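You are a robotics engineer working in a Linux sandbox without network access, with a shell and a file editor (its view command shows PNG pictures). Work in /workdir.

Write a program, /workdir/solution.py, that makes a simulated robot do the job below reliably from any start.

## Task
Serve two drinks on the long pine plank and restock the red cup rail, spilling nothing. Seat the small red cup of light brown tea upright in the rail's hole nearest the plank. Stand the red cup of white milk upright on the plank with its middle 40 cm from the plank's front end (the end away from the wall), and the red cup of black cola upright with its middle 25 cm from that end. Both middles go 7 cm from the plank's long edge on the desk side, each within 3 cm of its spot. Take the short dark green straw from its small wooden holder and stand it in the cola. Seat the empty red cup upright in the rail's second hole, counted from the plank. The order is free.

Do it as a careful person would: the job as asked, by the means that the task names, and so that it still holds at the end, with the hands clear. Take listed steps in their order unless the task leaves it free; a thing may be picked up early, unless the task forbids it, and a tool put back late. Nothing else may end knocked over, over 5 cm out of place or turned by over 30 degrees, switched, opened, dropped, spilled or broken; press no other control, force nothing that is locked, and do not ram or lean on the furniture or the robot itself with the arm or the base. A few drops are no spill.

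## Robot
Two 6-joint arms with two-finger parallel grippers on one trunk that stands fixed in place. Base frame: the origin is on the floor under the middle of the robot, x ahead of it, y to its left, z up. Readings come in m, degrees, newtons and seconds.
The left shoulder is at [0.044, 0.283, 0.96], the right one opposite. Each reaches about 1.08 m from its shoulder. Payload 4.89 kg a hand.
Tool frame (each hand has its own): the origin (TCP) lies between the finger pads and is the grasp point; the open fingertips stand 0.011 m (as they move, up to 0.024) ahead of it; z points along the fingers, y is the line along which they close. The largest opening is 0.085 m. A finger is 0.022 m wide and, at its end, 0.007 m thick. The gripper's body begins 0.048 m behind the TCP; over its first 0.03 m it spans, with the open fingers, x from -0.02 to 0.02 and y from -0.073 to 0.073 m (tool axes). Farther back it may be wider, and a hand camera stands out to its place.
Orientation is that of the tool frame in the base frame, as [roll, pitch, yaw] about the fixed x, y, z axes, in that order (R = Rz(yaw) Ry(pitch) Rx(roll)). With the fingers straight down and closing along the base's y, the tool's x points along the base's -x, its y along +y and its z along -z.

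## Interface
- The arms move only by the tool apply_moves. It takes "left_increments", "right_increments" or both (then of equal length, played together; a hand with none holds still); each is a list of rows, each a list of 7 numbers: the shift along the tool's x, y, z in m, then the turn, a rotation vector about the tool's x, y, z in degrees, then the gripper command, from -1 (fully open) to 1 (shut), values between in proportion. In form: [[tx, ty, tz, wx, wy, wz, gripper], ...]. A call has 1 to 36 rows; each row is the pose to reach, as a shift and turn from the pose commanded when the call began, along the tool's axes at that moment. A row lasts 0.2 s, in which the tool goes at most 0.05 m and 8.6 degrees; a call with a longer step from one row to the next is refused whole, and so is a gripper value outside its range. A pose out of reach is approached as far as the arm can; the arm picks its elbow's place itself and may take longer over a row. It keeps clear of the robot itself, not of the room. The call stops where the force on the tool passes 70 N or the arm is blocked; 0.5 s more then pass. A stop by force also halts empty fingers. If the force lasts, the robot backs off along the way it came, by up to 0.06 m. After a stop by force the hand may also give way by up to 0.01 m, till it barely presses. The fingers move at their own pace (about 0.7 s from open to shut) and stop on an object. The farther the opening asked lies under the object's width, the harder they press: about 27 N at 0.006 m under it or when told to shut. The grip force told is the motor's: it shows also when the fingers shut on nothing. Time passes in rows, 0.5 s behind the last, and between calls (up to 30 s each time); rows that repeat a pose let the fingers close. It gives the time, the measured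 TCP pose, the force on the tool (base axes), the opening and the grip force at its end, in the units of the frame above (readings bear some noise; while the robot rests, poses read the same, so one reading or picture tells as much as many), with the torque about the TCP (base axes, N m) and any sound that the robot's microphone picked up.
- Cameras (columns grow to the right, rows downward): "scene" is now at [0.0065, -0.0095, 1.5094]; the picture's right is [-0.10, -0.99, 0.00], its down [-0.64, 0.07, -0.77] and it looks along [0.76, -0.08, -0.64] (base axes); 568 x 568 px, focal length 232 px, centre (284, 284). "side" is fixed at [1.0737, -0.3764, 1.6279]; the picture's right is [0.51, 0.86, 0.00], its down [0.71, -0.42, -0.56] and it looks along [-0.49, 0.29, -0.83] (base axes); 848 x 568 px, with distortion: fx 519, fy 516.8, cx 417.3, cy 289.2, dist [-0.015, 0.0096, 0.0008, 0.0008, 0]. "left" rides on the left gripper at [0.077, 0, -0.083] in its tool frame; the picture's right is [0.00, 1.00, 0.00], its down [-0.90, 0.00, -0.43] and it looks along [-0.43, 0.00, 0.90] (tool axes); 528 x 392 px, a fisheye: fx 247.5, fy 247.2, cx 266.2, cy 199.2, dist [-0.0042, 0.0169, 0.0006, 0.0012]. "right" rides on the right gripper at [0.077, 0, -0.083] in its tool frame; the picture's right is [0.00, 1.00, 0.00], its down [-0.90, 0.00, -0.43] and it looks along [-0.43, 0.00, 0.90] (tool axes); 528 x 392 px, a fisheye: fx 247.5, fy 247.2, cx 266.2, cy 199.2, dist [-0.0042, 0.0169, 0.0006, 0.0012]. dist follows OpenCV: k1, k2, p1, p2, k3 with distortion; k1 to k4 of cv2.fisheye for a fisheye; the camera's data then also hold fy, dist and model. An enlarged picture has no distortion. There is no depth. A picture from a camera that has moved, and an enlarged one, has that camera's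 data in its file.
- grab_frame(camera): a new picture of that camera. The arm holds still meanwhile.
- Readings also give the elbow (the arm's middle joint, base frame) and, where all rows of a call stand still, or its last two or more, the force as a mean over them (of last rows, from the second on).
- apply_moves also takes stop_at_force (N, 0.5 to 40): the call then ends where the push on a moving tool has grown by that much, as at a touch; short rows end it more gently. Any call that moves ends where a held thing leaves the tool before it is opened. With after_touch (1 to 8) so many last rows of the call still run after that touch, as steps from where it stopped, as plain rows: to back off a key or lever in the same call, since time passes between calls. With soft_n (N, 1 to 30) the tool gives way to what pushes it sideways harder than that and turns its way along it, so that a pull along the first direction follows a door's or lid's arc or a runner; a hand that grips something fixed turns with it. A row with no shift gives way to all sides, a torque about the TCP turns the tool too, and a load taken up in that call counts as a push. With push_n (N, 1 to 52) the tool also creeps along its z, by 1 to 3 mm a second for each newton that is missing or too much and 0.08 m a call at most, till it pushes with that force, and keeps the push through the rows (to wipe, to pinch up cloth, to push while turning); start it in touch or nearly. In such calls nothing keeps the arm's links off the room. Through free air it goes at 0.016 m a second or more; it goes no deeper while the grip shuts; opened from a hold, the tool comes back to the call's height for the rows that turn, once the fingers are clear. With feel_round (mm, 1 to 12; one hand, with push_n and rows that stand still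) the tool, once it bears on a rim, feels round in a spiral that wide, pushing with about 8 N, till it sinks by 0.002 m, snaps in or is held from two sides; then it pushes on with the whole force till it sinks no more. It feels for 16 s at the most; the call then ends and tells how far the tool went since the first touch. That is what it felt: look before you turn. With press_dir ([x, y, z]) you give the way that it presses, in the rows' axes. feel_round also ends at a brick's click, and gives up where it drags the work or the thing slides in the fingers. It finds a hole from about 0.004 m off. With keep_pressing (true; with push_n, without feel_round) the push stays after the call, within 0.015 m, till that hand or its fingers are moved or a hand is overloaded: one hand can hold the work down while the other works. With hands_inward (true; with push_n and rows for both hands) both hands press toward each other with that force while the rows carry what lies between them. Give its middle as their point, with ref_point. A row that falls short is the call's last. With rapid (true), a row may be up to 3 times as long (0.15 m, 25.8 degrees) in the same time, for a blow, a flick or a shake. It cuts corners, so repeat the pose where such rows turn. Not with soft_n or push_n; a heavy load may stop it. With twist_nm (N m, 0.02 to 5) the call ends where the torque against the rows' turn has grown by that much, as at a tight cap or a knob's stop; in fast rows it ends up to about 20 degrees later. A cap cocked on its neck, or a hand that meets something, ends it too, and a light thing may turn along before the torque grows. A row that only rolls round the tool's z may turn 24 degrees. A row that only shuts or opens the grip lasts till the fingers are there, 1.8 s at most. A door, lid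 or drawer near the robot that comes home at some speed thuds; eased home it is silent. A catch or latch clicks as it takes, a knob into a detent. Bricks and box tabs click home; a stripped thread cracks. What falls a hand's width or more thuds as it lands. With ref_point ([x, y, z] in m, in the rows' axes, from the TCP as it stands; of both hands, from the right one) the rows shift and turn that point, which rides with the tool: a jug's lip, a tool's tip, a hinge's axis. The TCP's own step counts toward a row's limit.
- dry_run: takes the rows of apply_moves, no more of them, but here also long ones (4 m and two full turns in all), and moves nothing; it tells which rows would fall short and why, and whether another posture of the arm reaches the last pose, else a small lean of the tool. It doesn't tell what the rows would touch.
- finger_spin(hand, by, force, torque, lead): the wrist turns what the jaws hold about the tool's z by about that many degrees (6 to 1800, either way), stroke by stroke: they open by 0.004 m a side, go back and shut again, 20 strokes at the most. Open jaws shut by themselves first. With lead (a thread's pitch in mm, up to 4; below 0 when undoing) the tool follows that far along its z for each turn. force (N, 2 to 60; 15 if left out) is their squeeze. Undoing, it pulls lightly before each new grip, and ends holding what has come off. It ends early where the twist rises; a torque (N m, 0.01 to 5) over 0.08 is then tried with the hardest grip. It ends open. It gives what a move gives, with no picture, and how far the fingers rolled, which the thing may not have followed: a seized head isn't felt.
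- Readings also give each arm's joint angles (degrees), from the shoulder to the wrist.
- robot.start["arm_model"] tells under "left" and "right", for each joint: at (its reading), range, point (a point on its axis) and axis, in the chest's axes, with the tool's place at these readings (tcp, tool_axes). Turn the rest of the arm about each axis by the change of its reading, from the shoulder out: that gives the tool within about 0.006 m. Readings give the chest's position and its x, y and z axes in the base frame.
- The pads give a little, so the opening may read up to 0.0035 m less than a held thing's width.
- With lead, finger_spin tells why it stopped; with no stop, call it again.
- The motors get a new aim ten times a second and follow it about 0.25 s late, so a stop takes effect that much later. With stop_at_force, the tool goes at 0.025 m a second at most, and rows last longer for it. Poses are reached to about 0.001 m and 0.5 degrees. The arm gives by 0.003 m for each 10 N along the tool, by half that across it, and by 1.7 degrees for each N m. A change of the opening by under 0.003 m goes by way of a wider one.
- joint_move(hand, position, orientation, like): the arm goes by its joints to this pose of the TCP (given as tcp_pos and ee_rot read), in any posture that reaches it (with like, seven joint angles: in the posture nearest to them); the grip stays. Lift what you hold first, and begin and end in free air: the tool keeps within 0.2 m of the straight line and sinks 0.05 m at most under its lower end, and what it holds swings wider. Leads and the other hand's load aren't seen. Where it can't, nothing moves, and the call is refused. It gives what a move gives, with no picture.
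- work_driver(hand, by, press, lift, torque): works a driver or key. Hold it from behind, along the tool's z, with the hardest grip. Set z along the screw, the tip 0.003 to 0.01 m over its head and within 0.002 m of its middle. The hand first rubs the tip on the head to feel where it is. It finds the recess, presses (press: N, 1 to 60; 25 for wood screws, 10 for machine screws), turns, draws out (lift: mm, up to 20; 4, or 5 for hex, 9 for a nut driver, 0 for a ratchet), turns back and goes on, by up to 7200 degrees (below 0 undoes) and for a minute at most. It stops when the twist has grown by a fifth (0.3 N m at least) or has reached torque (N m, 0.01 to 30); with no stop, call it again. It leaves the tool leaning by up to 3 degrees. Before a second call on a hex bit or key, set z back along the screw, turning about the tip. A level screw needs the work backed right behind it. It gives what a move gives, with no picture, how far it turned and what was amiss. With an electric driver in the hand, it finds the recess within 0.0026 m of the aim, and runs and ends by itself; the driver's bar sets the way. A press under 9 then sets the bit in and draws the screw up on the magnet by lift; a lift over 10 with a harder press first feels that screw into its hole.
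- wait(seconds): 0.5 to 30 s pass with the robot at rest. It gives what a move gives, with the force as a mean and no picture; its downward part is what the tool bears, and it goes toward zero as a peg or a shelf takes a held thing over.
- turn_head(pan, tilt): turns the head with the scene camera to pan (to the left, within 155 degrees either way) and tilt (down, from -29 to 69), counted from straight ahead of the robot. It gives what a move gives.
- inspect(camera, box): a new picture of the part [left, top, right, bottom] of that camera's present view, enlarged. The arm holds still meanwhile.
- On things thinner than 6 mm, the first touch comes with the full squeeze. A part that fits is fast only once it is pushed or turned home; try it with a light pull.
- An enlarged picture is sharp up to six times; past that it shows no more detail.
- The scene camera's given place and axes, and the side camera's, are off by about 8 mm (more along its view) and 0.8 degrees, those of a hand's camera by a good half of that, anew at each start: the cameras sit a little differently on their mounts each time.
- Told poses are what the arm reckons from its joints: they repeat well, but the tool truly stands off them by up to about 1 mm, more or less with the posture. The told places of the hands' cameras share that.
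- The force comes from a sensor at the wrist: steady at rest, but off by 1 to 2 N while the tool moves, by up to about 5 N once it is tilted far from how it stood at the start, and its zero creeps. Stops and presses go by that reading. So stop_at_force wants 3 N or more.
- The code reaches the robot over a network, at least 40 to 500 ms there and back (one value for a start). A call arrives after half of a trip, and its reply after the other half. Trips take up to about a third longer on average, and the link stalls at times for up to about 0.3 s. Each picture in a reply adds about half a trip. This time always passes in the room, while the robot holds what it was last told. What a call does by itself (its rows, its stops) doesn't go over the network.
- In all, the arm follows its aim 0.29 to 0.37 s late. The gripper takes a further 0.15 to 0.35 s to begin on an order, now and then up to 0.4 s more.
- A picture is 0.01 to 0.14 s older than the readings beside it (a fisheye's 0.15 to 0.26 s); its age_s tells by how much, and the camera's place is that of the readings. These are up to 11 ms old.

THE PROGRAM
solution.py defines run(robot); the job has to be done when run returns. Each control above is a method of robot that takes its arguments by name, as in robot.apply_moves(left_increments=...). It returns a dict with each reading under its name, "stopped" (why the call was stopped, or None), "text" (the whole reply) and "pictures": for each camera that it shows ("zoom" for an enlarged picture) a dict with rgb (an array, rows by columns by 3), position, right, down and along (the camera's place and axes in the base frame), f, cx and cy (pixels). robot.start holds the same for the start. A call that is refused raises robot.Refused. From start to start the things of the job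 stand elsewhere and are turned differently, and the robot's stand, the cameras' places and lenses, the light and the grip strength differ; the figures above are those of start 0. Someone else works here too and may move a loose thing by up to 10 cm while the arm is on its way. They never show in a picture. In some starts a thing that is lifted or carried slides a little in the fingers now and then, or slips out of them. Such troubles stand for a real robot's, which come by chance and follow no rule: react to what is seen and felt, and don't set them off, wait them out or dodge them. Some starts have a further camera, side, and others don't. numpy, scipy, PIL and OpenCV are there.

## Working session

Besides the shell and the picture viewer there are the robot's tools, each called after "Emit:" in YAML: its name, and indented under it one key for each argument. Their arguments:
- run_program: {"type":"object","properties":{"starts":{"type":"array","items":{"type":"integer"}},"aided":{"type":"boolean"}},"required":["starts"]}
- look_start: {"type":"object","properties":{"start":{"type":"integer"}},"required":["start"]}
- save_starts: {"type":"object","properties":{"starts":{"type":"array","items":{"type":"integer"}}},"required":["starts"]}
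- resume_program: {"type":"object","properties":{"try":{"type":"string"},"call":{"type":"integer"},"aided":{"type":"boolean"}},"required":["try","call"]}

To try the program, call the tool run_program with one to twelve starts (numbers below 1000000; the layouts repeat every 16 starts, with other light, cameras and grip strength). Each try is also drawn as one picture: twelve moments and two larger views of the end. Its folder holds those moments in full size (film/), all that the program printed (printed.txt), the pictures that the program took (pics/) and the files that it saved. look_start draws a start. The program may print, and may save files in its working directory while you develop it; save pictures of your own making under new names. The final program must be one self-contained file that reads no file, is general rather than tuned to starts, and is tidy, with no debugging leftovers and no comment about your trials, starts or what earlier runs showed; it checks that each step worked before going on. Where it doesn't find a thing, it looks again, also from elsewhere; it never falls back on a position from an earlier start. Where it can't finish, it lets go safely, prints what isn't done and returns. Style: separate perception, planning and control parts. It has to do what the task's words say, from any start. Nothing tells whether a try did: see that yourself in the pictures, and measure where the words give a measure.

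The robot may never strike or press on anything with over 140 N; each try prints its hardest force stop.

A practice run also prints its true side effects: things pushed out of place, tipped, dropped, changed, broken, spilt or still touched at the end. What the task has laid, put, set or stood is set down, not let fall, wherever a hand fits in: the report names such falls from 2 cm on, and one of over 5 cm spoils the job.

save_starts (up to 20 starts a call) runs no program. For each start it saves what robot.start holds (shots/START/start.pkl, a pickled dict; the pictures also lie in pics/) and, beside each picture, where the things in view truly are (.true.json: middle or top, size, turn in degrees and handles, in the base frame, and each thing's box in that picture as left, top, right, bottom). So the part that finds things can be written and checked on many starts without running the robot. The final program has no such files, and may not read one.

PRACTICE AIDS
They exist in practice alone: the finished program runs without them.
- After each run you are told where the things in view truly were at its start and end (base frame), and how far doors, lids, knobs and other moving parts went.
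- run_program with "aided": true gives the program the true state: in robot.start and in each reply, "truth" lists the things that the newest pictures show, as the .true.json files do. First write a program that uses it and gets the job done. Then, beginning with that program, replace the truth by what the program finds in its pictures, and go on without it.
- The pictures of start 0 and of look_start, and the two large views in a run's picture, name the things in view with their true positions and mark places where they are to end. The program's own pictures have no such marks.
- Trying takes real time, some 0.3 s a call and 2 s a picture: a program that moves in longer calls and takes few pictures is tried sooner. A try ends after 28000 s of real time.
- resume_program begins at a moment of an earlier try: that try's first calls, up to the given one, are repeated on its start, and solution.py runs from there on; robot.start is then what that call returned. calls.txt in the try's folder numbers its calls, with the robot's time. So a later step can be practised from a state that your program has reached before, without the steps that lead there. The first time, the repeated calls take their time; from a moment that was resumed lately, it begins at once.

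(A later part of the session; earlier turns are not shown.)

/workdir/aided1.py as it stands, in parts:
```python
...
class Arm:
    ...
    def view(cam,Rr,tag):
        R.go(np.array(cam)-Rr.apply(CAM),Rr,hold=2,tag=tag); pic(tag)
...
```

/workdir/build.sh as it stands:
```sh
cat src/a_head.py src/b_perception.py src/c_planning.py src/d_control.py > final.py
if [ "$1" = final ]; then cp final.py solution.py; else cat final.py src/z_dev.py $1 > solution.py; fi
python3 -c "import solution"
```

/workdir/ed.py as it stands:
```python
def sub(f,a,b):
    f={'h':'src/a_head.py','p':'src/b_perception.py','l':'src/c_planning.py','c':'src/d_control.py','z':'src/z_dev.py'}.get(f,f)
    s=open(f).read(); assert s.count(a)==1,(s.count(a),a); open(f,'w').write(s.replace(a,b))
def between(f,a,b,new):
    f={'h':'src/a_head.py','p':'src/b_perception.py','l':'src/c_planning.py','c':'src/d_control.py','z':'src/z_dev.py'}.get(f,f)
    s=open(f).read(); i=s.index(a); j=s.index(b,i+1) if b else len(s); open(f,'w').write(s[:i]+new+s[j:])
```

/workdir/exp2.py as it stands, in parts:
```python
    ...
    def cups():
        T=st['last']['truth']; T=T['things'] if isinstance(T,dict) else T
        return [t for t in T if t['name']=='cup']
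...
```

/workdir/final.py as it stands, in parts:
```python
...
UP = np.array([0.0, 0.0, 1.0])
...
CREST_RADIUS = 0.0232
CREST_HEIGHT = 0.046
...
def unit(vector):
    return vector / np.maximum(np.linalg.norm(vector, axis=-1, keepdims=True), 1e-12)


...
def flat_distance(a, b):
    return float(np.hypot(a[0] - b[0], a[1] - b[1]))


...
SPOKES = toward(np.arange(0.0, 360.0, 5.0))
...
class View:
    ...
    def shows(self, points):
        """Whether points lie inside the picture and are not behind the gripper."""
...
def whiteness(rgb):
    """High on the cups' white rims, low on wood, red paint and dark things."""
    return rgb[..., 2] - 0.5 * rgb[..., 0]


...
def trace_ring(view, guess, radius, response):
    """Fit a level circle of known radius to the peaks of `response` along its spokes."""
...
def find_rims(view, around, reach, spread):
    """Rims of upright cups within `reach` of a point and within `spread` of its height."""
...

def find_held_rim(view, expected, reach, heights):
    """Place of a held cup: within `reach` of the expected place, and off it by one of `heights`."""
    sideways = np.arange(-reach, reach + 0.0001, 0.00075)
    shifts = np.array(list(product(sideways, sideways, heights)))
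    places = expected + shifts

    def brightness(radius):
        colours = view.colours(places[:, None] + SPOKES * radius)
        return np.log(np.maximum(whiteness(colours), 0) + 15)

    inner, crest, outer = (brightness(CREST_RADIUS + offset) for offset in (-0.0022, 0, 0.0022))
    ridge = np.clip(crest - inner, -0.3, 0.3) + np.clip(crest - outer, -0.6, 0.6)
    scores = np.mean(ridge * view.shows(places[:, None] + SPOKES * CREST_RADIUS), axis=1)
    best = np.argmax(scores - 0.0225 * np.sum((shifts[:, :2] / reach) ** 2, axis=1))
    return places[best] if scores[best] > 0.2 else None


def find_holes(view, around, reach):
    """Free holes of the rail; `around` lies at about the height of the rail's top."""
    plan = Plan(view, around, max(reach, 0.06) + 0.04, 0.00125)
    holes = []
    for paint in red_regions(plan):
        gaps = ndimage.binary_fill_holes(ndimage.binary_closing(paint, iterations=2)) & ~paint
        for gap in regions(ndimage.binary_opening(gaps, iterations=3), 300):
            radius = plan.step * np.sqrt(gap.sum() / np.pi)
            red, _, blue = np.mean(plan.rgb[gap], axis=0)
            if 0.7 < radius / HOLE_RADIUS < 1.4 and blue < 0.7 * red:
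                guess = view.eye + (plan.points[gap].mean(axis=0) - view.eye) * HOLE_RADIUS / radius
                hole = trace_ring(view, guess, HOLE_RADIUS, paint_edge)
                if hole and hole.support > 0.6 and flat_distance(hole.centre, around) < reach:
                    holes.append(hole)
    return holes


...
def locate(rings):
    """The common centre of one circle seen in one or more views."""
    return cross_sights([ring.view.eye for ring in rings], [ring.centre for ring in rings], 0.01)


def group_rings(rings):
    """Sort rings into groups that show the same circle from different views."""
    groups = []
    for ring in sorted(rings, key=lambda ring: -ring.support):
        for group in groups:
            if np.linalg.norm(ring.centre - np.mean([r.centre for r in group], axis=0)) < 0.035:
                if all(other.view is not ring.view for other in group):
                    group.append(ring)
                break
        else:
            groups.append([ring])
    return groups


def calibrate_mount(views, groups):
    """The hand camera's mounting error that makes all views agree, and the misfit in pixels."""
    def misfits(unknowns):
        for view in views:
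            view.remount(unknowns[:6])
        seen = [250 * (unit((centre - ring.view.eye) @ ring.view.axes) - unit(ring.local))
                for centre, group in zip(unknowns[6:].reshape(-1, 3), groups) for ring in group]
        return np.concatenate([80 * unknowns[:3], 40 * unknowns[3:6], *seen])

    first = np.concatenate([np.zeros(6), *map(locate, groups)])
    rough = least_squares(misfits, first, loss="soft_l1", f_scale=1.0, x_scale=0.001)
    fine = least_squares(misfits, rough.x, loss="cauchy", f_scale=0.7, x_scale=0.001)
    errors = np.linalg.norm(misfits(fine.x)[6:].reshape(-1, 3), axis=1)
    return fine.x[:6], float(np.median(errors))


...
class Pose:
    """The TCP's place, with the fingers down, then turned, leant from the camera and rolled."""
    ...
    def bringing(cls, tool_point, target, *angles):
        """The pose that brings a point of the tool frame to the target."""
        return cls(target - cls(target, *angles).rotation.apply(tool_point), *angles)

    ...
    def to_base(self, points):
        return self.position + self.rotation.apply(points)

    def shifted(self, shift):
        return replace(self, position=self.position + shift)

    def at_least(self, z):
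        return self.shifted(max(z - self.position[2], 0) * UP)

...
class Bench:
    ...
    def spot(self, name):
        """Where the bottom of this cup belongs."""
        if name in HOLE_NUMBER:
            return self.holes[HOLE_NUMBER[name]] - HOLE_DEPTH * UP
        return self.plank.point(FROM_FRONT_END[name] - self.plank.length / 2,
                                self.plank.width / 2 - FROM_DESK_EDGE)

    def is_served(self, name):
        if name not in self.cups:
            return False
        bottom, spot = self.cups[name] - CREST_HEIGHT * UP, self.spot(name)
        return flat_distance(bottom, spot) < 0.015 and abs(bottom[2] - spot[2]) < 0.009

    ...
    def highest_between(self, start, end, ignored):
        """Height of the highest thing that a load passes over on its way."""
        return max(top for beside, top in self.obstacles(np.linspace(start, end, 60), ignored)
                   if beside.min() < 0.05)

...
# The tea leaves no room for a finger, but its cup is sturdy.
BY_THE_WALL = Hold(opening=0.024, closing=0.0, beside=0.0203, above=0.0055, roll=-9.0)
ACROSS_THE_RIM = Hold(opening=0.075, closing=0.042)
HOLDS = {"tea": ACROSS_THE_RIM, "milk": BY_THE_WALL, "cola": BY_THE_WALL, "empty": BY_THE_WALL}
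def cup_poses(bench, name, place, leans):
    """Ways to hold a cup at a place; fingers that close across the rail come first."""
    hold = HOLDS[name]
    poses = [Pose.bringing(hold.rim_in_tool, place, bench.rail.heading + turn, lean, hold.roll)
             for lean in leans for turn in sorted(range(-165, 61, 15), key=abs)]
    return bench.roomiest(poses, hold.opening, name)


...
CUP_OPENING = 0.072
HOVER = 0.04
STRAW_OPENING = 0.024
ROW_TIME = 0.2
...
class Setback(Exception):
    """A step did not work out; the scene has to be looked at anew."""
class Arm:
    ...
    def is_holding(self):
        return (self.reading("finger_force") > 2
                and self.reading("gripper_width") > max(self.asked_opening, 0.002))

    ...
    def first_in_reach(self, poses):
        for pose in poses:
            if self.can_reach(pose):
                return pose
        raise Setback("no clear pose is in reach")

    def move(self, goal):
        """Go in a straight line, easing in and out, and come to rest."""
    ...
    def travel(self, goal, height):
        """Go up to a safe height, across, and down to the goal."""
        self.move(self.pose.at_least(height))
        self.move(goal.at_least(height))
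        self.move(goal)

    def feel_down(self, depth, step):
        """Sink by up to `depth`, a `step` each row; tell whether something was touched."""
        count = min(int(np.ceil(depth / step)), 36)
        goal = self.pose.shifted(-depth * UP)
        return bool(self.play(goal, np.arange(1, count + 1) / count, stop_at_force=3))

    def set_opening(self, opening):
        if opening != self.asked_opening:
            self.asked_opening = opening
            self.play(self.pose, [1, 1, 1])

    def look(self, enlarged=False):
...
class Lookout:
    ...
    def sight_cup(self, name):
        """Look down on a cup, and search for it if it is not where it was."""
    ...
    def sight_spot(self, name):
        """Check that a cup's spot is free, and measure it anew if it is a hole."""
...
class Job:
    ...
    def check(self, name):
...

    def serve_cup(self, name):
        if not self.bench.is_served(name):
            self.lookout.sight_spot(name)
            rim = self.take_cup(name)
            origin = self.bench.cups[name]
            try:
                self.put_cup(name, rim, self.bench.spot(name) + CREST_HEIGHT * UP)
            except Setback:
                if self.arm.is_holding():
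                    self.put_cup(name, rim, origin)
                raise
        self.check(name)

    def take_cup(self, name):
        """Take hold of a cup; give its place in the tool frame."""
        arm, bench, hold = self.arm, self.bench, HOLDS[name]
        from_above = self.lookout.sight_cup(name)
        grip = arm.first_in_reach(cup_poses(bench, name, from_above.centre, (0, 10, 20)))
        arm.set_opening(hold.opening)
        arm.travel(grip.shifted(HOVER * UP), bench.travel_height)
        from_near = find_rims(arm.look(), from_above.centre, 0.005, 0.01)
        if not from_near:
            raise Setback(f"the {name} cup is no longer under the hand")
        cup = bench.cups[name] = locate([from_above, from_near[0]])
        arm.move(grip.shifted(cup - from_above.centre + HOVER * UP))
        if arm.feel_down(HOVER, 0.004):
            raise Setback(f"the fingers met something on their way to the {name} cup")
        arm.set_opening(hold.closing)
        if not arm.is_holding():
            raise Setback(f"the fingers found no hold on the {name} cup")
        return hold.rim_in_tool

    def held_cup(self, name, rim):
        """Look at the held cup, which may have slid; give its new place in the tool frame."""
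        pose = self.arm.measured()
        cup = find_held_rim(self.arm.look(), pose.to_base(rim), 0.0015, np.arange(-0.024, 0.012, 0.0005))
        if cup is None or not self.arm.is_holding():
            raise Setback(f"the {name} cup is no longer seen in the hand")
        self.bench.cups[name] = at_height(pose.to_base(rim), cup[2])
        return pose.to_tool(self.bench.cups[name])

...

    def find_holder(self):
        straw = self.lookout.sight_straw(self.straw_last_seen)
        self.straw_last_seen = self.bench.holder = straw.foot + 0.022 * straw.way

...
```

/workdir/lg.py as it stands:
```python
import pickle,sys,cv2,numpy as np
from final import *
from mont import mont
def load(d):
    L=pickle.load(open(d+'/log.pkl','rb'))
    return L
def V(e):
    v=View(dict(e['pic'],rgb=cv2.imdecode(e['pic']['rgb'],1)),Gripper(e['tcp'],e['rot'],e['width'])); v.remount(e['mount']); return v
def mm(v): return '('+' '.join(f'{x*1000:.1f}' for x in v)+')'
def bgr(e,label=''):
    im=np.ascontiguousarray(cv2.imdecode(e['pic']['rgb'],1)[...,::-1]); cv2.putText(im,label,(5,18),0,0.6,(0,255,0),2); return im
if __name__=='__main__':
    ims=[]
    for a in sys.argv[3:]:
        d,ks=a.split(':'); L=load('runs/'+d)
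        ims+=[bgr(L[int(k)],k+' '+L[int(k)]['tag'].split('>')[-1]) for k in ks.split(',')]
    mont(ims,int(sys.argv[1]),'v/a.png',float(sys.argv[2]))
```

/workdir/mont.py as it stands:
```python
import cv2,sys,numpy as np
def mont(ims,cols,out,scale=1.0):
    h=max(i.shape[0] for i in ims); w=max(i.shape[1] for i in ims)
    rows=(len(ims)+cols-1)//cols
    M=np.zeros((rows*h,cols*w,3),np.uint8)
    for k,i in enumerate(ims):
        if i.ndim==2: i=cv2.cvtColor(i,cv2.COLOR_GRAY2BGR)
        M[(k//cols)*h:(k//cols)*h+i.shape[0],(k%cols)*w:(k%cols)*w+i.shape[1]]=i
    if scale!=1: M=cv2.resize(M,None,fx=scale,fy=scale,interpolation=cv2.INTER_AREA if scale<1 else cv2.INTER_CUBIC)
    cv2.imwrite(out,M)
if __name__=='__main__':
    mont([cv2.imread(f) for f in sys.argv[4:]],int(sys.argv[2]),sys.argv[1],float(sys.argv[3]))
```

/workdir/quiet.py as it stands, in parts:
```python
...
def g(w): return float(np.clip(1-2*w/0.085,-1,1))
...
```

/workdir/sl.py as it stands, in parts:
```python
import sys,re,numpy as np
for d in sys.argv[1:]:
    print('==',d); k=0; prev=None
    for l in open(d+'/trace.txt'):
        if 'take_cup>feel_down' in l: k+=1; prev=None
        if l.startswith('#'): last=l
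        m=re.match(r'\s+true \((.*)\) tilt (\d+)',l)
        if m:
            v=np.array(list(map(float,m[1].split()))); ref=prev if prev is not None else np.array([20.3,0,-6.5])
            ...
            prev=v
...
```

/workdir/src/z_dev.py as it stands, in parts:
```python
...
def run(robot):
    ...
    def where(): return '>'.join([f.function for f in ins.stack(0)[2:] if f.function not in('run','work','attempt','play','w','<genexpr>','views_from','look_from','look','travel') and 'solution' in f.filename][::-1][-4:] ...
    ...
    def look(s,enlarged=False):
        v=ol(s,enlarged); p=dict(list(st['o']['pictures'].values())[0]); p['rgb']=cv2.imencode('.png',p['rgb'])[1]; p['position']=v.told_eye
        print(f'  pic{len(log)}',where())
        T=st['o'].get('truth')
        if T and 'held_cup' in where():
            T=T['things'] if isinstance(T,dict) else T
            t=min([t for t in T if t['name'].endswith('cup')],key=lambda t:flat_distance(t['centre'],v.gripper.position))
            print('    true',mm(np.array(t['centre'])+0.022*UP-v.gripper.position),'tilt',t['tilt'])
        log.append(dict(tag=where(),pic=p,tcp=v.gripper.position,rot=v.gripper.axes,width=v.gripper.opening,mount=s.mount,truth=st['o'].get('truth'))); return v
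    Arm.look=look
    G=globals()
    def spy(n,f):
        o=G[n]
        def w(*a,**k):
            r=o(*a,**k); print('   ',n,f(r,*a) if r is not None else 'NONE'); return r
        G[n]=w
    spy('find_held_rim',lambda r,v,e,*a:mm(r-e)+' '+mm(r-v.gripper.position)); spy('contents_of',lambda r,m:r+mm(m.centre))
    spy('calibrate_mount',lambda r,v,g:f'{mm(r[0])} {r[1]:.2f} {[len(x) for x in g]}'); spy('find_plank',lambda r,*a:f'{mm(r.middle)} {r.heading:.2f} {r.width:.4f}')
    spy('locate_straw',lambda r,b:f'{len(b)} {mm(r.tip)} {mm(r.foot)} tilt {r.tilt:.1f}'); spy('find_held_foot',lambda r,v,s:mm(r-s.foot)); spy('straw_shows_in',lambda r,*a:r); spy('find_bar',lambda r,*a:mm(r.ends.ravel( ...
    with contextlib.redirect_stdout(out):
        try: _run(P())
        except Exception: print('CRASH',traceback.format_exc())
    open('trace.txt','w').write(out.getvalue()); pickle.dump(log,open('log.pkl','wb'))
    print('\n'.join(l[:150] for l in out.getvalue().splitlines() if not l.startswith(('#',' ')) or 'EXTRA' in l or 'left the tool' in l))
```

```bash
cd /workdir && python3 sl.py runs/018_*
```

```text
== runs/018_start1
4 #125 move [20.3  0.  -6.5] -> [18.6  0.7  0.1] tilt 3 w8.0 f34.7
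9 #244 move [20.3  0.  -6.5] -> [19.   0.  -2.1] tilt 3 w8.0 f34.9
9 #247 move [19.   0.  -2.1] -> [17.8  0.4  6.4] tilt 2 w8.0 f34.8
18 #480 move [20.1  0.  -5.5] -> [18.9  0.5 -1.6] tilt 3 w8.3 f34.4
22 #575 move [20.   0.2 -4.8] -> [17.9  0.8  7. ] tilt 2 w8.0 f34.7
23 #594 move [20.3  0.  -6.5] -> [ 18.2   1.2 -11.2] tilt 7 w8.3 f34.8
23 #598 move [ 18.2   1.2 -11.2] -> [ 18.5   0.7 -10.3] tilt 7 w8.3 f35.3
23 #603 feel_down [ 18.5   0.7 -10.3] -> [ 19.2   1.3 -11. ] tilt 7 w8.3 f34.5
carries 23
== runs/018_start103
2 #78 move [20.2 -0.5 -6.2] -> [18.4 -0.7 -1.3] tilt 3 w8.1 f31.6
8 #219 move [20.3  0.  -6.5] -> [ 17.8   0.1 -20.6] tilt 11 w8.9 f32.0
8 #223 move [ 17.8   0.1 -20.6] -> [ 19.6   0.1 -19. ] tilt 7 w8.5 f31.5
8 #226 feel_down [ 19.6   0.1 -19. ] -> [ 19.2   0.5 -19. ] tilt 7 w8.5 f32.1
9 #246 move [20.3  0.2 -6.6] -> [18.6 -0.6 -1.8] tilt 3 w8.5 f32.1
carries 9
== runs/018_start107
6 #169 move [20.6 -0.6 -7.3] -> [19.9 -1.3 -4.2] tilt 3 w8.3 f27.5
8 #216 move [19.5 -1.8 -7.8] -> [ 22.2  -0.9 -21.9] tilt 4 w9.0 f27.8
carries 19
== runs/018_start110
1 #52 move [20.  -0.1 -6.8] -> [17.7 -0.2  7. ] tilt 2 w8.1 f21.8
5 #139 move [20.3  0.  -6.5] -> [ 16.3   0.5 -19.9] tilt 14 w8.7 f21.7
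5 #142 move [ 16.3   0.5 -19.9] -> [ 14.7   0.6 -21.2] tilt 17 w8.7 f21.9
8 #204 move [20.3  0.  -6.5] -> [18.6  0.1 -2.4] tilt 3 w8.1 f21.6
10 #258 move [20.3 -0.4 -7.3] -> [18.7  0.1  2.5] tilt 3 w8.1 f22.1
carries 11
== runs/018_start5
3 #94 move [20.3  0.  -6.5] -> [18.4  0.1 -2.5] tilt 3 w8.4 f27.7
3 #97 move [18.4  0.1 -2.5] -> [17.1 -0.2  7.8] tilt 2 w8.0 f28.0
5 #146 move [19.2  0.  -5.6] -> [19.2 -0.9 -2.5] tilt 3 w8.4 f27.1
8 #214 move [19.6 -0.7 -6.4] -> [18.4  0.8 -4.7] tilt 5 w8.4 f28.2
8 #217 feel_down [18.4  0.8 -4.7] -> [19.4  0.5 -4.8] tilt 5 w8.4 f27.4
8 #219 feel_down [19.4  0.5 -4.8] -> [19.4  0.5 -4.7] tilt 5 w8.4 f28.2
8 #221 feel_down [19.4  0.5 -4.7] -> [18.6  0.5 -4.7] tilt 5 w8.4 f28.7
10 #260 move [20.3  0.  -6.5] -> [ 19.2   0.7 -17. ] tilt 8 w8.8 f27.7
10 #265 move [ 19.2   0.7 -17. ] -> [ 19.1   1.  -16.5] tilt 8 w8.8 f27.8
10 #268 feel_down [ 19.1   1.  -16.5] -> [ 19.5   1.1 -16.1] tilt 8 w8.8 f27.5
12 #307 move [20.3  0.  -6.5] -> [19.1 -0.2 -2.5] tilt 3 w8.4 f27.8
13 #334 move [19.6 -0.2 -6.8] -> [19.4 -0.2 -2.1] tilt 4 w8.4 f28.1
carries 13
```

```bash
cd /workdir && sed -n '/^def run/,$p' runs/010_start1/solution.py; head -30 runs/010_start1/calls.txt | cut -c1-200; cat runs/013_start*/printed.txt | cut -c1-300
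```

```text
def run(robot):
    st={'last':robot.start}
    L,R=Arm(robot,'left',st),Arm(robot,'right',st)
    def cups():
        T=st['last']['truth']; T=T['things'] if isinstance(T,dict) else T
        return [t for t in T if t['name'].endswith('cup')]
    k0=KEYS.index(int(cups()[0]['yaw']))
    rng=np.random.default_rng(k0)
    L.go([0.42,0.52,1.15],down())
    for k in range(4):
        pitch,depth,wo,wc=S[(k+k0)%len(S)]
        top=lambda: np.array(cups()[k]['centre'])+[0,0,0.0235]
        for _ in range(3):
            c=top(); R.go([*c[:2],0.93],down(90,pitch),width=wo/1000); R.go(c+[0,0,0.035])
            if np.linalg.norm(top()-c)<0.003: break
        R.go(c-[0,0,depth/1000])
        s=f"{k} {pitch,depth,wo,wc}:"; seen=[]
        for n in range(N):
            o1=R.go(top()-[*rng.normal(0,0.0007,2),depth/1000],down(90+rng.uniform(-8,8),pitch),hold=0,ease=False)
            up=R.R.inv().apply([0,0,1])
            o=robot.apply_moves(right_increments=[[*map(float,up*z),0,0,0,g(wc/1000)] for z in (0,0,0,0.002,0.005,0.002,0)])
            w,f=o['right_gripper_width']*1000,o['right_finger_force']
            o2=st['last']=robot.apply_moves(right_increments=[[0,0,0,0,0,0,g(wo/1000)]])
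            odd=len(seen)>0 and f<0.45*np.median([b for a,b in seen[-5:]])
            if n<2 or odd or n%25==0: s+=f" #{n} {w:.1f}/{f:.0f}"
            seen.append((w,f))
            if o['stopped']: s+=o['stopped']
            if any('heard' in x for x in (o,o1,o2)): s+=' CRACK'+str(['heard' in x for x in (o1,o,o2)]); break
            if odd: s+=' DENT'; break
        print(s,f"| n={n+1} last",[f'{a:.1f}/{b:.0f}' for a,b in seen[-3:]])
        R.go([*c[:2],0.93])
    print(' '*3000)
1 3.5 s apply_moves
2 7.8 s apply_moves
3 9.7 s apply_moves
4 11.6 s apply_moves
5 12.7 s apply_moves
6 15.2 s apply_moves
7 16.7 s apply_moves
8 17.6 s apply_moves
9 20.3 s apply_moves
10 21.6 s apply_moves
11 22.7 s apply_moves
12 25.2 s apply_moves
13 26.5 s apply_moves
14 27.6 s apply_moves
15 30.2 s apply_moves
16 31.6 s apply_moves
17 32.4 s apply_moves
18 35.1 s apply_moves
19 36.4 s apply_moves
20 37.3 s apply_moves
21 39.8 s apply_moves
22 41.1 s apply_moves
23 42.2 s apply_moves
24 44.7 s apply_moves
25 46.0 s apply_moves
26 46.9 s apply_moves
27 49.6 s apply_moves
28 50.9 s apply_moves
29 51.8 s apply_moves
30 54.5 s apply_moves
0: [centred #0 44.8/8 t0 #2 44.5/3 t0 DENT] [0.049, 0.048, 0.047]
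1: [centred #0 44.8/7 t0 #2 44.2/3 t0 CRACK] [0.049, 0.048, 0.047]
2: [centred #0 45.1/7 t0 #3 44.8/0 t0 CRACK] [0.049, 0.048, 0.047]
0: [centred #0 42.8/0 t0 CRACK] [0.049, 0.048, 0.047]
1: [centred #0 45.2/8 t0 #2 43.1/0 t0 CRACK] [0.049, 0.048, 0.047]
2: [centred #0 44.8/8 t0 #3 43.1/0 t0 CRACK] [0.049, 0.048, 0.047]
0: [centred #0 44.4/0 t0 CRACK] [0.049, 0.048, 0.047]
1: [centred #0 44.4/4 t0 #14 43.6/0 t0 CRACK] [0.049, 0.048, 0.047]
2: [centred #0 44.4/3 t0 #1 43.1/0 t0 CRACK] [0.049, 0.048, 0.047]
```

```bash
cd /workdir && for d in runs/013_start1 runs/013_start108 runs/013_start111; do awk '{printf "%.1f ", $2-p; p=$2} END{print ""}' $d/calls.txt; done; diff runs/013_start1/solution.py runs/014_start1/solution.py; sed -n '/^def run/,$p' runs/007_start0/solution.py | sed -n 8,40p;  sed -n '/^def run/,$p' runs/008_start0/solution.py | sed -n 12,30p
```

```text
3.5 4.3 2.3 1.7 2.3 1.7 2.3 1.5 2.3 1.3 1.7 1.3 2.5 2.3 2.3 1.7 2.3 1.7 2.5 1.3 2.4 1.3 2.5 1.3 2.5 2.9 2.3 1.7 2.3 1.7 1.7 1.3 1.7 1.3 2.3 1.5 3.0 1.5 2.7 
3.5 4.3 2.3 1.7 2.4 1.7 2.4 1.3 2.5 2.3 2.3 1.8 2.3 1.7 1.9 1.3 1.9 1.5 2.4 1.4 2.5 2.9 2.3 1.8 2.2 1.8 2.1 1.4 1.9 1.3 1.9 1.5 2.6 1.3 2.7 
3.5 4.3 2.3 1.7 2.3 1.6 2.4 1.1 2.5 2.3 2.3 1.7 2.2 1.7 2.4 1.5 1.7 1.4 1.8 1.4 1.9 1.3 1.9 1.5 1.7 1.5 1.7 1.4 1.9 1.3 2.1 1.3 2.1 1.5 2.1 1.5 2.0 1.5 2.1 1.3 1.7 1.5 2.3 1.3 2.5 3.1 2.4 1.7 2.3 1.7 2.6 1.5 2.2 1.3 2.6 
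36c36
< PLAN=[('centred',40),('pinch',40),('off',40)]
---
> PLAN=[('yaw',40),('pinch',40),('off',40)]
43a44
>     k0={46:0,-90:1,-37:2}[int(cups()[2]['yaw'])]
51c52
<         for mode,N in PLAN:
---
>         for mode,N in (PLAN*3)[(k+k0)%3:][:3]:
60a62
>                 if mode=='yaw': o1=R.go(c+off,down(90+rng.uniform(-13,13)),hold=0,ease=False)
63c65
<                 w,f=o['right_gripper_width']*1000,o['right_finger_force']; tilt=cups()[k]['tilt']
---
>                 w,f=o['right_gripper_width']*1000,o['right_finger_force']; tilt=f"{cups()[k]['tilt']} a{(cups()[k]['yaw']-o['right_ee_rot'][2]-90)%(360/14)-180/14:.1f}"
        o=robot.apply_moves(right_increments=[[0,0,0,0,0,0,g(w/1000)] for w in ws]); st['last']=o; R.grip=g(ws[-1]/1000); return o
    S={'direct56':[44.5]*3,'twostep':[48.7]*3+[44.5]*3,'ramp':[50,50,*np.arange(49.5,44.4,-0.5),44.5,44.5]}
    for k,t in enumerate([t for t in T if t['name'].endswith('cup')]):
        name=list(S)[(k+k0)%3]
        c=np.array(t['centre'])+[0,0,0.0235]
        R.go([*c[:2],0.93],down(90),width=0.07); R.go(c-[0,0,0.007])
        s=f"{k} {name}:"
        for n in range(20):
            t0=grip([56,56])['t']
            o=grip(S[name]); s+=f" {R.width*1000:.1f}/{o['right_finger_force']:.0f}"
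            if 'heard' in o: s+=' '+o['heard']; break
        print(s,f"dt {o['t']-t0:.1f}")
        R.go(width=0.07); R.go([*c[:2],0.93])
    print(' '*3000)
        c=np.array(t['centre'])+[0,0,0.0235]
        R.go([*c[:2],0.93],down(90,pitch,roll),width=0.07); R.go(c-[0,0,depth/1000])
        s=f"{k} {pitch,roll,depth,wo,wc}:"; seen=[]; shot=0
        for n in range(N):
            o1=grip([wo]*2)
            o=grip([wc]*4); w,f=R.width*1000,o['right_finger_force']
            odd=len(seen)>0 and (abs(w-np.median([a for a,b in seen[-3:]]))>0.85 or abs(f-np.median([b for a,b in seen[-3:]]))>3)
            if n==0 or odd: s+=f" #{n} {w:.1f}/{f:.0f}"
            if (n==0 or odd) and shot<2 and PICS: robot.inspect(camera='right',box=[176,170,356,350]); shot+=1
            seen.append((w,f))
            if 'heard' in o or 'heard' in o1: s+=' CRACK'; break
        print(s,f"| n={n+1} last {w:.1f}/{f:.0f}")
        R.go(width=0.07); R.go([*c[:2],0.93])
    print(' '*3000)
```

```bash
cd /workdir && cat > exp5.py <<'EOF'
def run(robot):
    import json
    def rows(w,n,dz=0): return [[0,0,dz*(i+1)/n,0,0,0,g(w/1000)] for i in range(n)]
    o=robot.apply_moves(right_increments=rows(70,1)); print(o['t'],o['right_gripper_width'])
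    for f in (lambda: robot.grab_frame(camera='right'), lambda: robot.turn_head(pan=0,tilt=40), lambda: robot.turn_head(pan=0,tilt=40), lambda: robot.turn_head(pan=0,tilt=40)):
        o=f(); print(o.get('t'),o.get('right_gripper_width'),end=' | ')
    print()
    s=1
    for n in (1,2,3,4,5,6):
        out=[]
        for k in range(12):
            t0=robot.apply_moves(right_increments=rows(70,2))['t']; s=-s
            o=robot.apply_moves(right_increments=rows(43,n,0.003*n*s))
            out.append(f"{o['t']-t0:.2f}:{o['right_gripper_width']*1000:.1f}/{o['right_finger_force']:.0f}")
        print(n,' '.join(out))
EOF
cat quiet.py exp5.py > solution.py
```

```text
(no output)
```

Emit:
run_program:
  starts: [108]
  aided: true

```text
start 108: the program ran to its end; ended at 236 s after 149 calls; force stops 0; side effects: none; picture: runs/019_start108/film.png
truly, at the start (base frame, m): blue-marked cup middle [0.587, -0.209, 0.832], turned -142.0 degrees; fourth cup rail hole top [0.517, -0.065, 0.775], turned -90.0 degrees; cup middle [0.519, 0.028, 0.799], turned 10.0 degrees; serving plank top [0.75, -0.18, 0.808], turned -90.0 degrees; cup middle [0.513, 0.116, 0.799], turned -40.0 degrees; short stirring straw middle [0.621, 0.225, 0.791], turned -50.0 degrees; cup middle [0.68, 0.082, 0.774], turned 46.0 degrees; third cup rail hole top [0.519, 0.028, 0.775], turned -90.0 degrees; straw holder middle [0.618, 0.229, 0.764], turned -50.0 degrees
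truly, at the end (base frame, m): blue-marked cup middle [0.587, -0.209, 0.832], turned -142.0 degrees; fourth cup rail hole top [0.517, -0.065, 0.775], turned -90.0 degrees; cup middle [0.519, 0.028, 0.799], turned 10.0 degrees; serving plank top [0.75, -0.18, 0.808], turned -90.0 degrees; cup middle [0.513, 0.116, 0.799], turned -40.0 degrees; short stirring straw middle [0.621, 0.225, 0.791], turned -50.0 degrees; cup middle [0.68, 0.082, 0.774], turned 46.0 degrees; third cup rail hole top [0.519, 0.028, 0.775], turned -90.0 degrees; straw holder middle [0.618, 0.229, 0.764], turned -50.0 degrees
1.3 0.0705
None None | 2.7 0.0705 | 3.9 0.0705 | 5.0 0.0705 | 
1 1.50:43.1/0 1.50:43.1/0 1.50:43.1/0 1.50:43.1/0 1.50:43.1/0 1.50:43.1/0 1.50:43.1/0 1.60:43.1/0 1.50:43.1/0 1.50:43.1/0 1.60:43.1/0 1.50:43.1/0
2 1.70:43.1/0 1.70:43.1/0 1.70:43.1/0 1.20:43.1/0 1.70:43.1/0 1.20:43.1/0 1.10:43.1/0 1.70:43.1/0 1.70:43.1/0 1.00:43.1/0 1.10:43.1/0 1.70:43.1/0
3 1.40:43.1/0 1.30:43.1/0 1.30:43.1/0 1.40:43.1/0 1.30:43.1/0 1.30:43.1/0 1.30:43.1/0 1.30:43.1/0 1.40:43.1/0 1.30:43.1/0 1.30:43.1/0 1.40:43.1/0
4 1.50:43.1/0 1.50:43.1/0 1.50:43.5/0 1.50:43.1/0 1.50:43.5/0 1.50:43.1/0 1.50:43.5/0 1.50:43.5/0 1.50:43.5/0 1.50:43.5/0 1.50:43.5/0 1.50:43.5/0
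5 1.70:43.5/0 1.70:43.5/0 1.70:43.5/0 1.70:43.5/0 1.70:43.5/0 1.80:43.5/0 1.70:43.5/0 1.70:43.5/0 1.70:43.5/0 1.70:43.5/0 1.70:43.5/0 1.70:43.5/0
6 1.90:43.5/0 1.90:43.5/0 1.90:43.5/0 1.90:43.5/0 1.90:43.5/0 1.90:43.5/0 1.90:43.5/0 2.00:43.5/0 1.90:43.5/0 1.90:43.5/0 1.90:43.5/0 1.90:43.5/0
```

```bash
cd /workdir && grep -n -B8 -A14 EXTRA runs/012_start108/trace.txt | cut -c1-150 | head -60; python3 lg.py 2 0.9 012_start108:32,36
```

```text
115-  pic32 serve_cup>take_cup>sight_cup>identify
116-    contents_of cola(512.1 116.7 825.3)
117-#122 178s serve_cup>take_cup>move (511.4 116.6 925.6) w72.4 f0.0 F[0.0, 0.6, -0.1]  
118-#123 181s serve_cup>take_cup>move (511.5 116.9 864.9) w72.4 f0.0 F[-0.1, 0.2, 0.0]  
119-  pic33 serve_cup>take_cup
120-#125 183s serve_cup>take_cup>move (511.8 116.8 820.1) w72.4 f0.1 F[-0.1, -0.1, 0.2]  
121-  pic34 serve_cup>take_cup
122-    find_held_rim (0.8 -0.8 1.0)
123:#127 186s serve_cup>take_cup>set_opening (511.9 116.8 819.9) w43.5 f0.1 F[-0.1, 0.2, 0.1] STOP stopped in row 3 (right hand): the held thing left 
124-#128 188s serve_cup>take_cup>set_opening (511.9 116.8 820.0) w39.5 f0.2 F[-0.2, 0.2, 0.1]  
125-#129 190s serve_cup>take_cup>set_opening (511.8 116.8 819.3) w40.1 f0.1 F[-0.6, 0.1, 0.0]  
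126-Setback: the fingers found no hold on the cola cup.
127-#130 192s let_go>set_opening (511.6 116.8 820.4) w60.8 f0.0 F[0.2, 0.1, 0.1]  
128-#131 194s let_go>move (511.6 116.4 925.9) w60.8 f0.0 F[0.1, -0.1, -0.6]  
129-#133 198s serve_cup>sight_spot>move (700.4 -122.3 941.7) w60.8 f0.0 F[-0.4, 0.2, 0.8]  
130-#134 200s serve_cup>sight_spot>set_opening (700.4 -122.2 941.7) w72.8 f0.0 F[-0.4, 0.1, 0.8]  
131-  pic35 serve_cup>sight_spot
132-#137 204s take_cup>sight_cup>identify>move (512.5 174.4 943.5) w72.8 f0.0 F[-0.2, -0.5, 1.2]  
133-  pic36 serve_cup>take_cup>sight_cup>identify
134-#140 207s serve_cup>take_cup>sight_cup>move (553.1 157.2 1023.0) w72.8 f0.1 F[-0.3, 0.2, 0.0]  
135-  pic37 serve_cup>take_cup>sight_cup
136-#143 210s serve_cup>take_cup>sight_cup>move (640.9 86.6 991.1) w72.8 f0.0 F[-0.2, 0.3, 0.9]  
137-  pic38 serve_cup>take_cup>sight_cup
```

View /workdir/v/a.png

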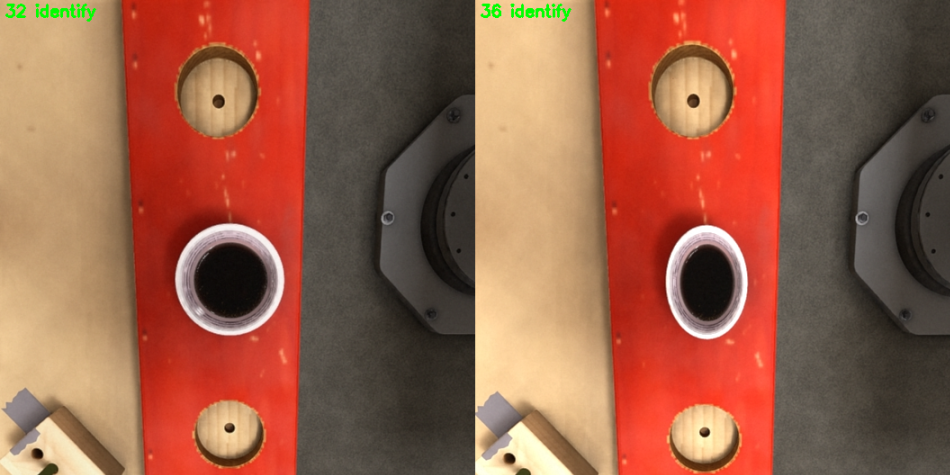

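```bash
cd /workdir && cat > t9.py <<'EOF'
from lg import *
from scipy.optimize import least_squares
def dark_edge(rgb): return 9*ndimage.gaussian_filter1d(rgb[...,1],6,axis=1,order=1,mode='nearest')
for s in (1,5,10,103,107,110):
    L=load(f'runs/017_start{s}')
    T=L[3]['truth']; T=T['things'] if isinstance(T,dict) else T
    cola=[t for t in T if t['name']=='cup' and abs(t['yaw']+40)<1][0]
    if s==1: print(cola)
    c=np.array(cola['centre'])+0.022*UP
    ks=[k for k,e in enumerate(L) if e['tag'].endswith('take_cup') and flat_distance(e['tcp'],c)<0.03][0]
    vs=[V(L[ks-1]),V(L[ks])]
    rims=[find_rims(v,c,0.01,0.02)[0] for v in vs]
    surf=[trace_ring(v,c-0.023*UP,0.0173,dark_edge) for v in vs]
    if all(surf): print(s,mm(locate(rims)-c),mm(locate(surf)-locate(rims)),[round(r.support,2) for r in surf],mm(surf[0].centre-rims[0].centre))
    else: print(s,surf)
    if s==1: mont([bgr(L[k],str(k)) for k in (ks,ks+1,ks+2,ks+3)],2,'v/a.png',1.0)
EOF
python3 t9.py
```

```text
{'name': 'cup', 'centre': [0.563, 0.116, 0.799], 'size': [0.049, 0.048, 0.047], 'yaw': -40.0, 'tilt': 0, 'foot_top_z': [0.775, 0.822]}
1 (-0.5 0.2 -1.0) (0.1 -0.5 -23.3) [0.97, 0.43] (0.0 -0.2 -12.4)
5 (-0.6 1.1 1.4) (-0.2 -0.4 -25.5) [0.93, 0.42] (-0.1 0.2 -14.9)
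10 (-1.5 0.0 -0.1) (-0.2 -0.3 -25.1) [0.97, 0.56] (-0.1 0.0 -14.1)
103 (-0.7 0.8 0.5) (-0.3 -0.4 -25.8) [0.94, 0.46] (-0.2 0.1 -15.2)
107 (-1.0 1.3 1.7) (0.1 -0.4 -24.6) [0.97, 0.39] (-0.1 0.1 -14.0)
110 (-0.6 0.2 0.4) (0.1 -0.4 -24.7) [0.99, 0.46] (0.2 -0.2 -12.5)
```

View /workdir/v/a.png

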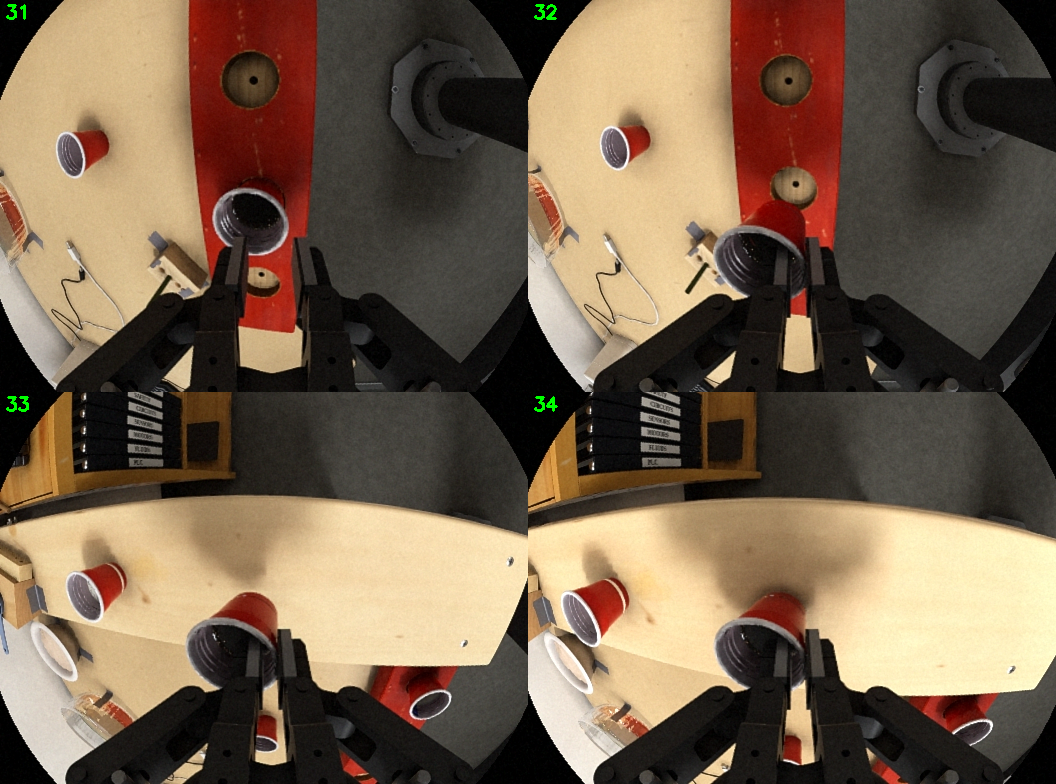

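```bash
cd /workdir && cat t8.py && cat > e5.py <<'EOF'
from ed import *
sub('l','beside=0.0203, above=0.0055, roll=-9.0','beside=0.0198, above=0.002, roll=-11.0')
between('p','def find_held_rim','def find_holes','''def find_slide(view, rim_in_tool):
    """How far a held cup has slid toward the fingertips from where it was gripped."""
    sideways = np.linspace(-0.0015, 0.0015, 5)
    shifts = np.array(list(product(sideways, sideways, np.arange(-0.026, 0.022, 0.0005))))
    places = view.gripper.position + (rim_in_tool + shifts) @ view.gripper.axes.T

    def brightness(radius):
        colours = view.colours(places[:, None] + SPOKES * radius)
        return np.log(np.maximum(whiteness(colours), 0) + 15)

    inner, crest, outer = (brightness(CREST_RADIUS + offset) for offset in (-0.0022, 0, 0.0022))
    ridge = np.clip(crest - inner, -0.3, 0.3) + np.clip(crest - outer, -0.6, 0.6)
    scores = np.mean(ridge * view.shows(places[:, None] + SPOKES * CREST_RADIUS), axis=1)
    best = np.argmax(scores - 10000 * np.sum(shifts[:, :2] ** 2, axis=1))
    return shifts[best, 2] if scores[best] > 0.2 else None


''')
between('p','def group_rings','def calibrate_mount','''def show_one_circle(rings):
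    """Whether the lines of sight meet, at about the distances that the rings' sizes tell."""
    misses = locate(rings) - [ring.centre for ring in rings]
    sights = unit(np.array([ring.centre - ring.view.eye for ring in rings]))
    return (np.linalg.norm(misses, axis=1).max() < 0.045
            and np.linalg.norm(np.cross(misses, sights), axis=1).max() < 0.014)


def group_rings(rings):
    """Sort rings into groups that show the same circle from different views."""
    groups = []
    for ring in sorted(rings, key=lambda ring: -ring.support):
        group = next((group for group in groups if show_one_circle([*group, ring])), None)
        if group is None:
            groups.append([ring])
        elif all(other.view is not ring.view for other in group):
            group.append(ring)
    return groups


''')
between('c','    def serve_cup','    def find_holder','''    def serve_cup(self, name):
        if not self.bench.is_served(name):
            self.lookout.sight_spot(name)
            self.take_cup(name)
            try:
                self.put_cup(name, self.bench.spot(name) + CREST_HEIGHT * UP)
            except Setback:
                if self.arm.is_holding():
                    self.put_cup(name, self.bench.cups[name])
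                raise
        self.check(name)

    def take_cup(self, name):
        """Measure a cup from above and from close by, and take hold of it."""
        arm, bench, hold = self.arm, self.bench, HOLDS[name]
        from_above = self.lookout.sight_cup(name)
        grip = arm.first_in_reach(cup_poses(bench, name, from_above.centre, (0, 10, 20)))
        arm.set_opening(hold.opening)
        arm.travel(grip.shifted(HOVER * UP), bench.travel_height)
        from_near = find_rims(arm.look(), from_above.centre, 0.005, 0.01)
        if not from_near:
            raise Setback(f"the {name} cup is no longer under the hand")
        cup = bench.cups[name] = locate([from_above, from_near[0]])
        arm.move(grip.shifted(cup - from_above.centre + HOVER * UP))
        if arm.feel_down(HOVER, 0.004):
            raise Setback(f"the fingers met something on their way to the {name} cup")
        arm.set_opening(hold.closing)
        if not arm.is_holding():
            raise Setback(f"the fingers found no hold on the {name} cup")

    def held_rim(self, name):
        """The held cup's place in the tool frame; one that is felt but not seen hangs low."""
        if not self.arm.is_holding():
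            raise Setback(f"the {name} cup has left the hand")
        rim = HOLDS[name].rim_in_tool
        slide = find_slide(self.arm.look(), rim)
        return rim + (LOWEST_HANG if slide is None else slide) * UP

    def put_cup(self, name, place):
        """Carry the held cup to a place, lower it till it stands and let go."""
        arm, bench = self.arm, self.bench
        height = bench.highest_between(arm.pose.position, place, name) + CREST_HEIGHT + HOVER
        arm.move(arm.pose.at_least(height))
        release = arm.first_in_reach(cup_poses(bench, name, place, [arm.pose.lean]))
        arm.travel(release.shifted(HOVER * UP), height)
        for nudge in NUDGES:
            arm.move(Pose.bringing(self.held_rim(name) + nudge, place + LANDING * UP,
                                   *release.angles))
            touched = arm.feel_down(LANDING + 0.02, 0.0012)
            if touched and arm.pose.to_base(self.held_rim(name))[2] < place[2] + 0.008:
                arm.set_opening(HOLDS[name].opening)
                bench.cups[name] = place
                return
        raise Setback(f"the {name} cup does not go down onto its spot")

''')
sub('c','''HOVER = 0.04
''','''HOVER = 0.04        # height over a cup's place at which the hand pauses for a last look
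LANDING = 0.023     # height over its place from which a load is lowered by feel
LOWEST_HANG = 0.016
NUDGES = 0.0035 * np.array([(0, 0, 0), (0, 1, 0), (0, -1, 0), (0, 2, 0), (1, 0, 0), (-1, 0, 0)])
''')
sub('z',"spy('find_held_rim',lambda r,v,e,*a:mm(r-e)+' '+mm(r-v.gripper.position))","spy('find_slide',lambda r,*a:mm([r]))")
between('z',"        if T and 'held_cup' in where():","        log.append","""        if T and ('held_rim' in where() or 'held_straw' in where()):
            T=T['things'] if isinstance(T,dict) else T
            for t in sorted([t for t in T if t['name'].endswith('cup' if 'rim' in where() else 'straw')],key=lambda t:flat_distance(t['centre'],v.gripper.position))[:1]:
                print('    true',mm((np.array(t['centre'])+(0.022*UP if 'rim' in where() else 0)-v.gripper.position)@v.gripper.axes),'tilt',t['tilt'])
""")
EOF
python3 e5.py && sh build.sh && python3 t8.py 2>&1 | cut -c1-220 | head -40
```

```text
from lg import *
import glob
for d in sorted(glob.glob('runs/012*')):
    L=load(d); views=[V(e) for e in L[:7]]
    mount=L[-1]['mount']
    for v in views: v.remount(mount)
    rail=find_rail(views[0],np.array([.52,.08,.788]),.4)
    holes=group_rings([h for v in views for h in find_holes(v,rail.middle,.26)])
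    s=' '.join(f"{mm(locate(g))}[{' '.join(f'{views.index(r.view)}:{r.support:.1f}/{(r.centre-locate(g))[2]*1000:.0f}' for r in g)}]" for g in holes)
    if d[-1] in '0125': print(d[-3:],s)
    # milk level: brightest disc along the axis in a slanted view
    for e in L[7:60]:
        if e['tag'].endswith('identify'):
            v=V(e); r=find_rims(v,v.slide(v.eye+v.gripper.axes@GAZE,.83),.04,.04)
            if r and contents_of(r[0])=='milk' and flat_distance(v.eye,r[0].centre)>.03:
                c=v.slide(r[0].centre,.854); best=[]
                for h in np.arange(.01,.035,.0005):
                    for rad in np.arange(.015,.022,.00025):
                        i,o=[v.colours((c-h*UP+SPOKES*(rad+k))[None])[0,:,1] for k in (-.0005,.0005)]
                        best.append((np.clip(i-o,-20,20).mean(),h,rad))
                print('   milk level',np.round(max(best),4)); break
100 (566.9 -64.9 787.9)[3:1.0/0 5:0.8/3 0:0.8/2 1:0.8/1 6:0.8/9 2:0.8/1] (563.9 200.3 788.3)[1:0.9/3 0:0.8/10 2:0.8/2 3:0.8/1 4:0.8/3 6:0.6/15]
   milk level [13.061   0.0225  0.0188]
101 (516.7 -114.3 787.7)[3:1.0/5 5:0.9/3 6:0.9/10 0:0.8/-23 1:0.7/-15 2:0.7/5] (513.5 151.0 786.3)[3:0.9/6 1:0.9/5 2:0.9/5 0:0.8/-36 4:0.7/-26]
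102 (564.1 200.8 784.5)[0:0.9/-32 4:0.8/-23 2:0.8/6 1:0.8/8 3:0.7/4] (567.0 -64.9 787.9)[5:0.9/2 3:0.8/3 6:0.8/8 1:0.8/1 0:0.8/-15 2:0.8/7]
   milk level [13.346  0.023  0.019]
   milk level [13.3728  0.024   0.0193]
   milk level [12.7147  0.022   0.019 ]
105 (464.5 250.2 786.9)[0:0.9/-37 1:0.9/3 3:0.9/3 2:0.8/2 4:0.7/6] (467.5 -14.8 786.9)[5:0.9/3 3:0.9/5 0:0.8/-22 6:0.8/10 1:0.7/-3 2:0.7/2]
   milk level [12.5757  0.0225  0.0188]
110 (517.0 -65.5 788.5)[3:1.0/3 5:1.0/3 0:0.9/3 1:0.9/2 4:0.9/0 6:0.9/10 2:0.8/5] (513.9 200.1 789.0)[1:0.9/5 3:0.9/4 2:0.9/3 4:0.8/6] (509.5 219.0 743.5)[0:0.7/0]
111 (467.2 -65.0 788.7)[3:0.9/3 4:0.9/1 5:0.9/3 0:0.9/3 6:0.9/8 2:0.8/3 1:0.8/3] (464.0 200.4 789.3)[3:0.9/3 1:0.9/3 2:0.9/3 4:0.8/4 0:0.8/9]
```

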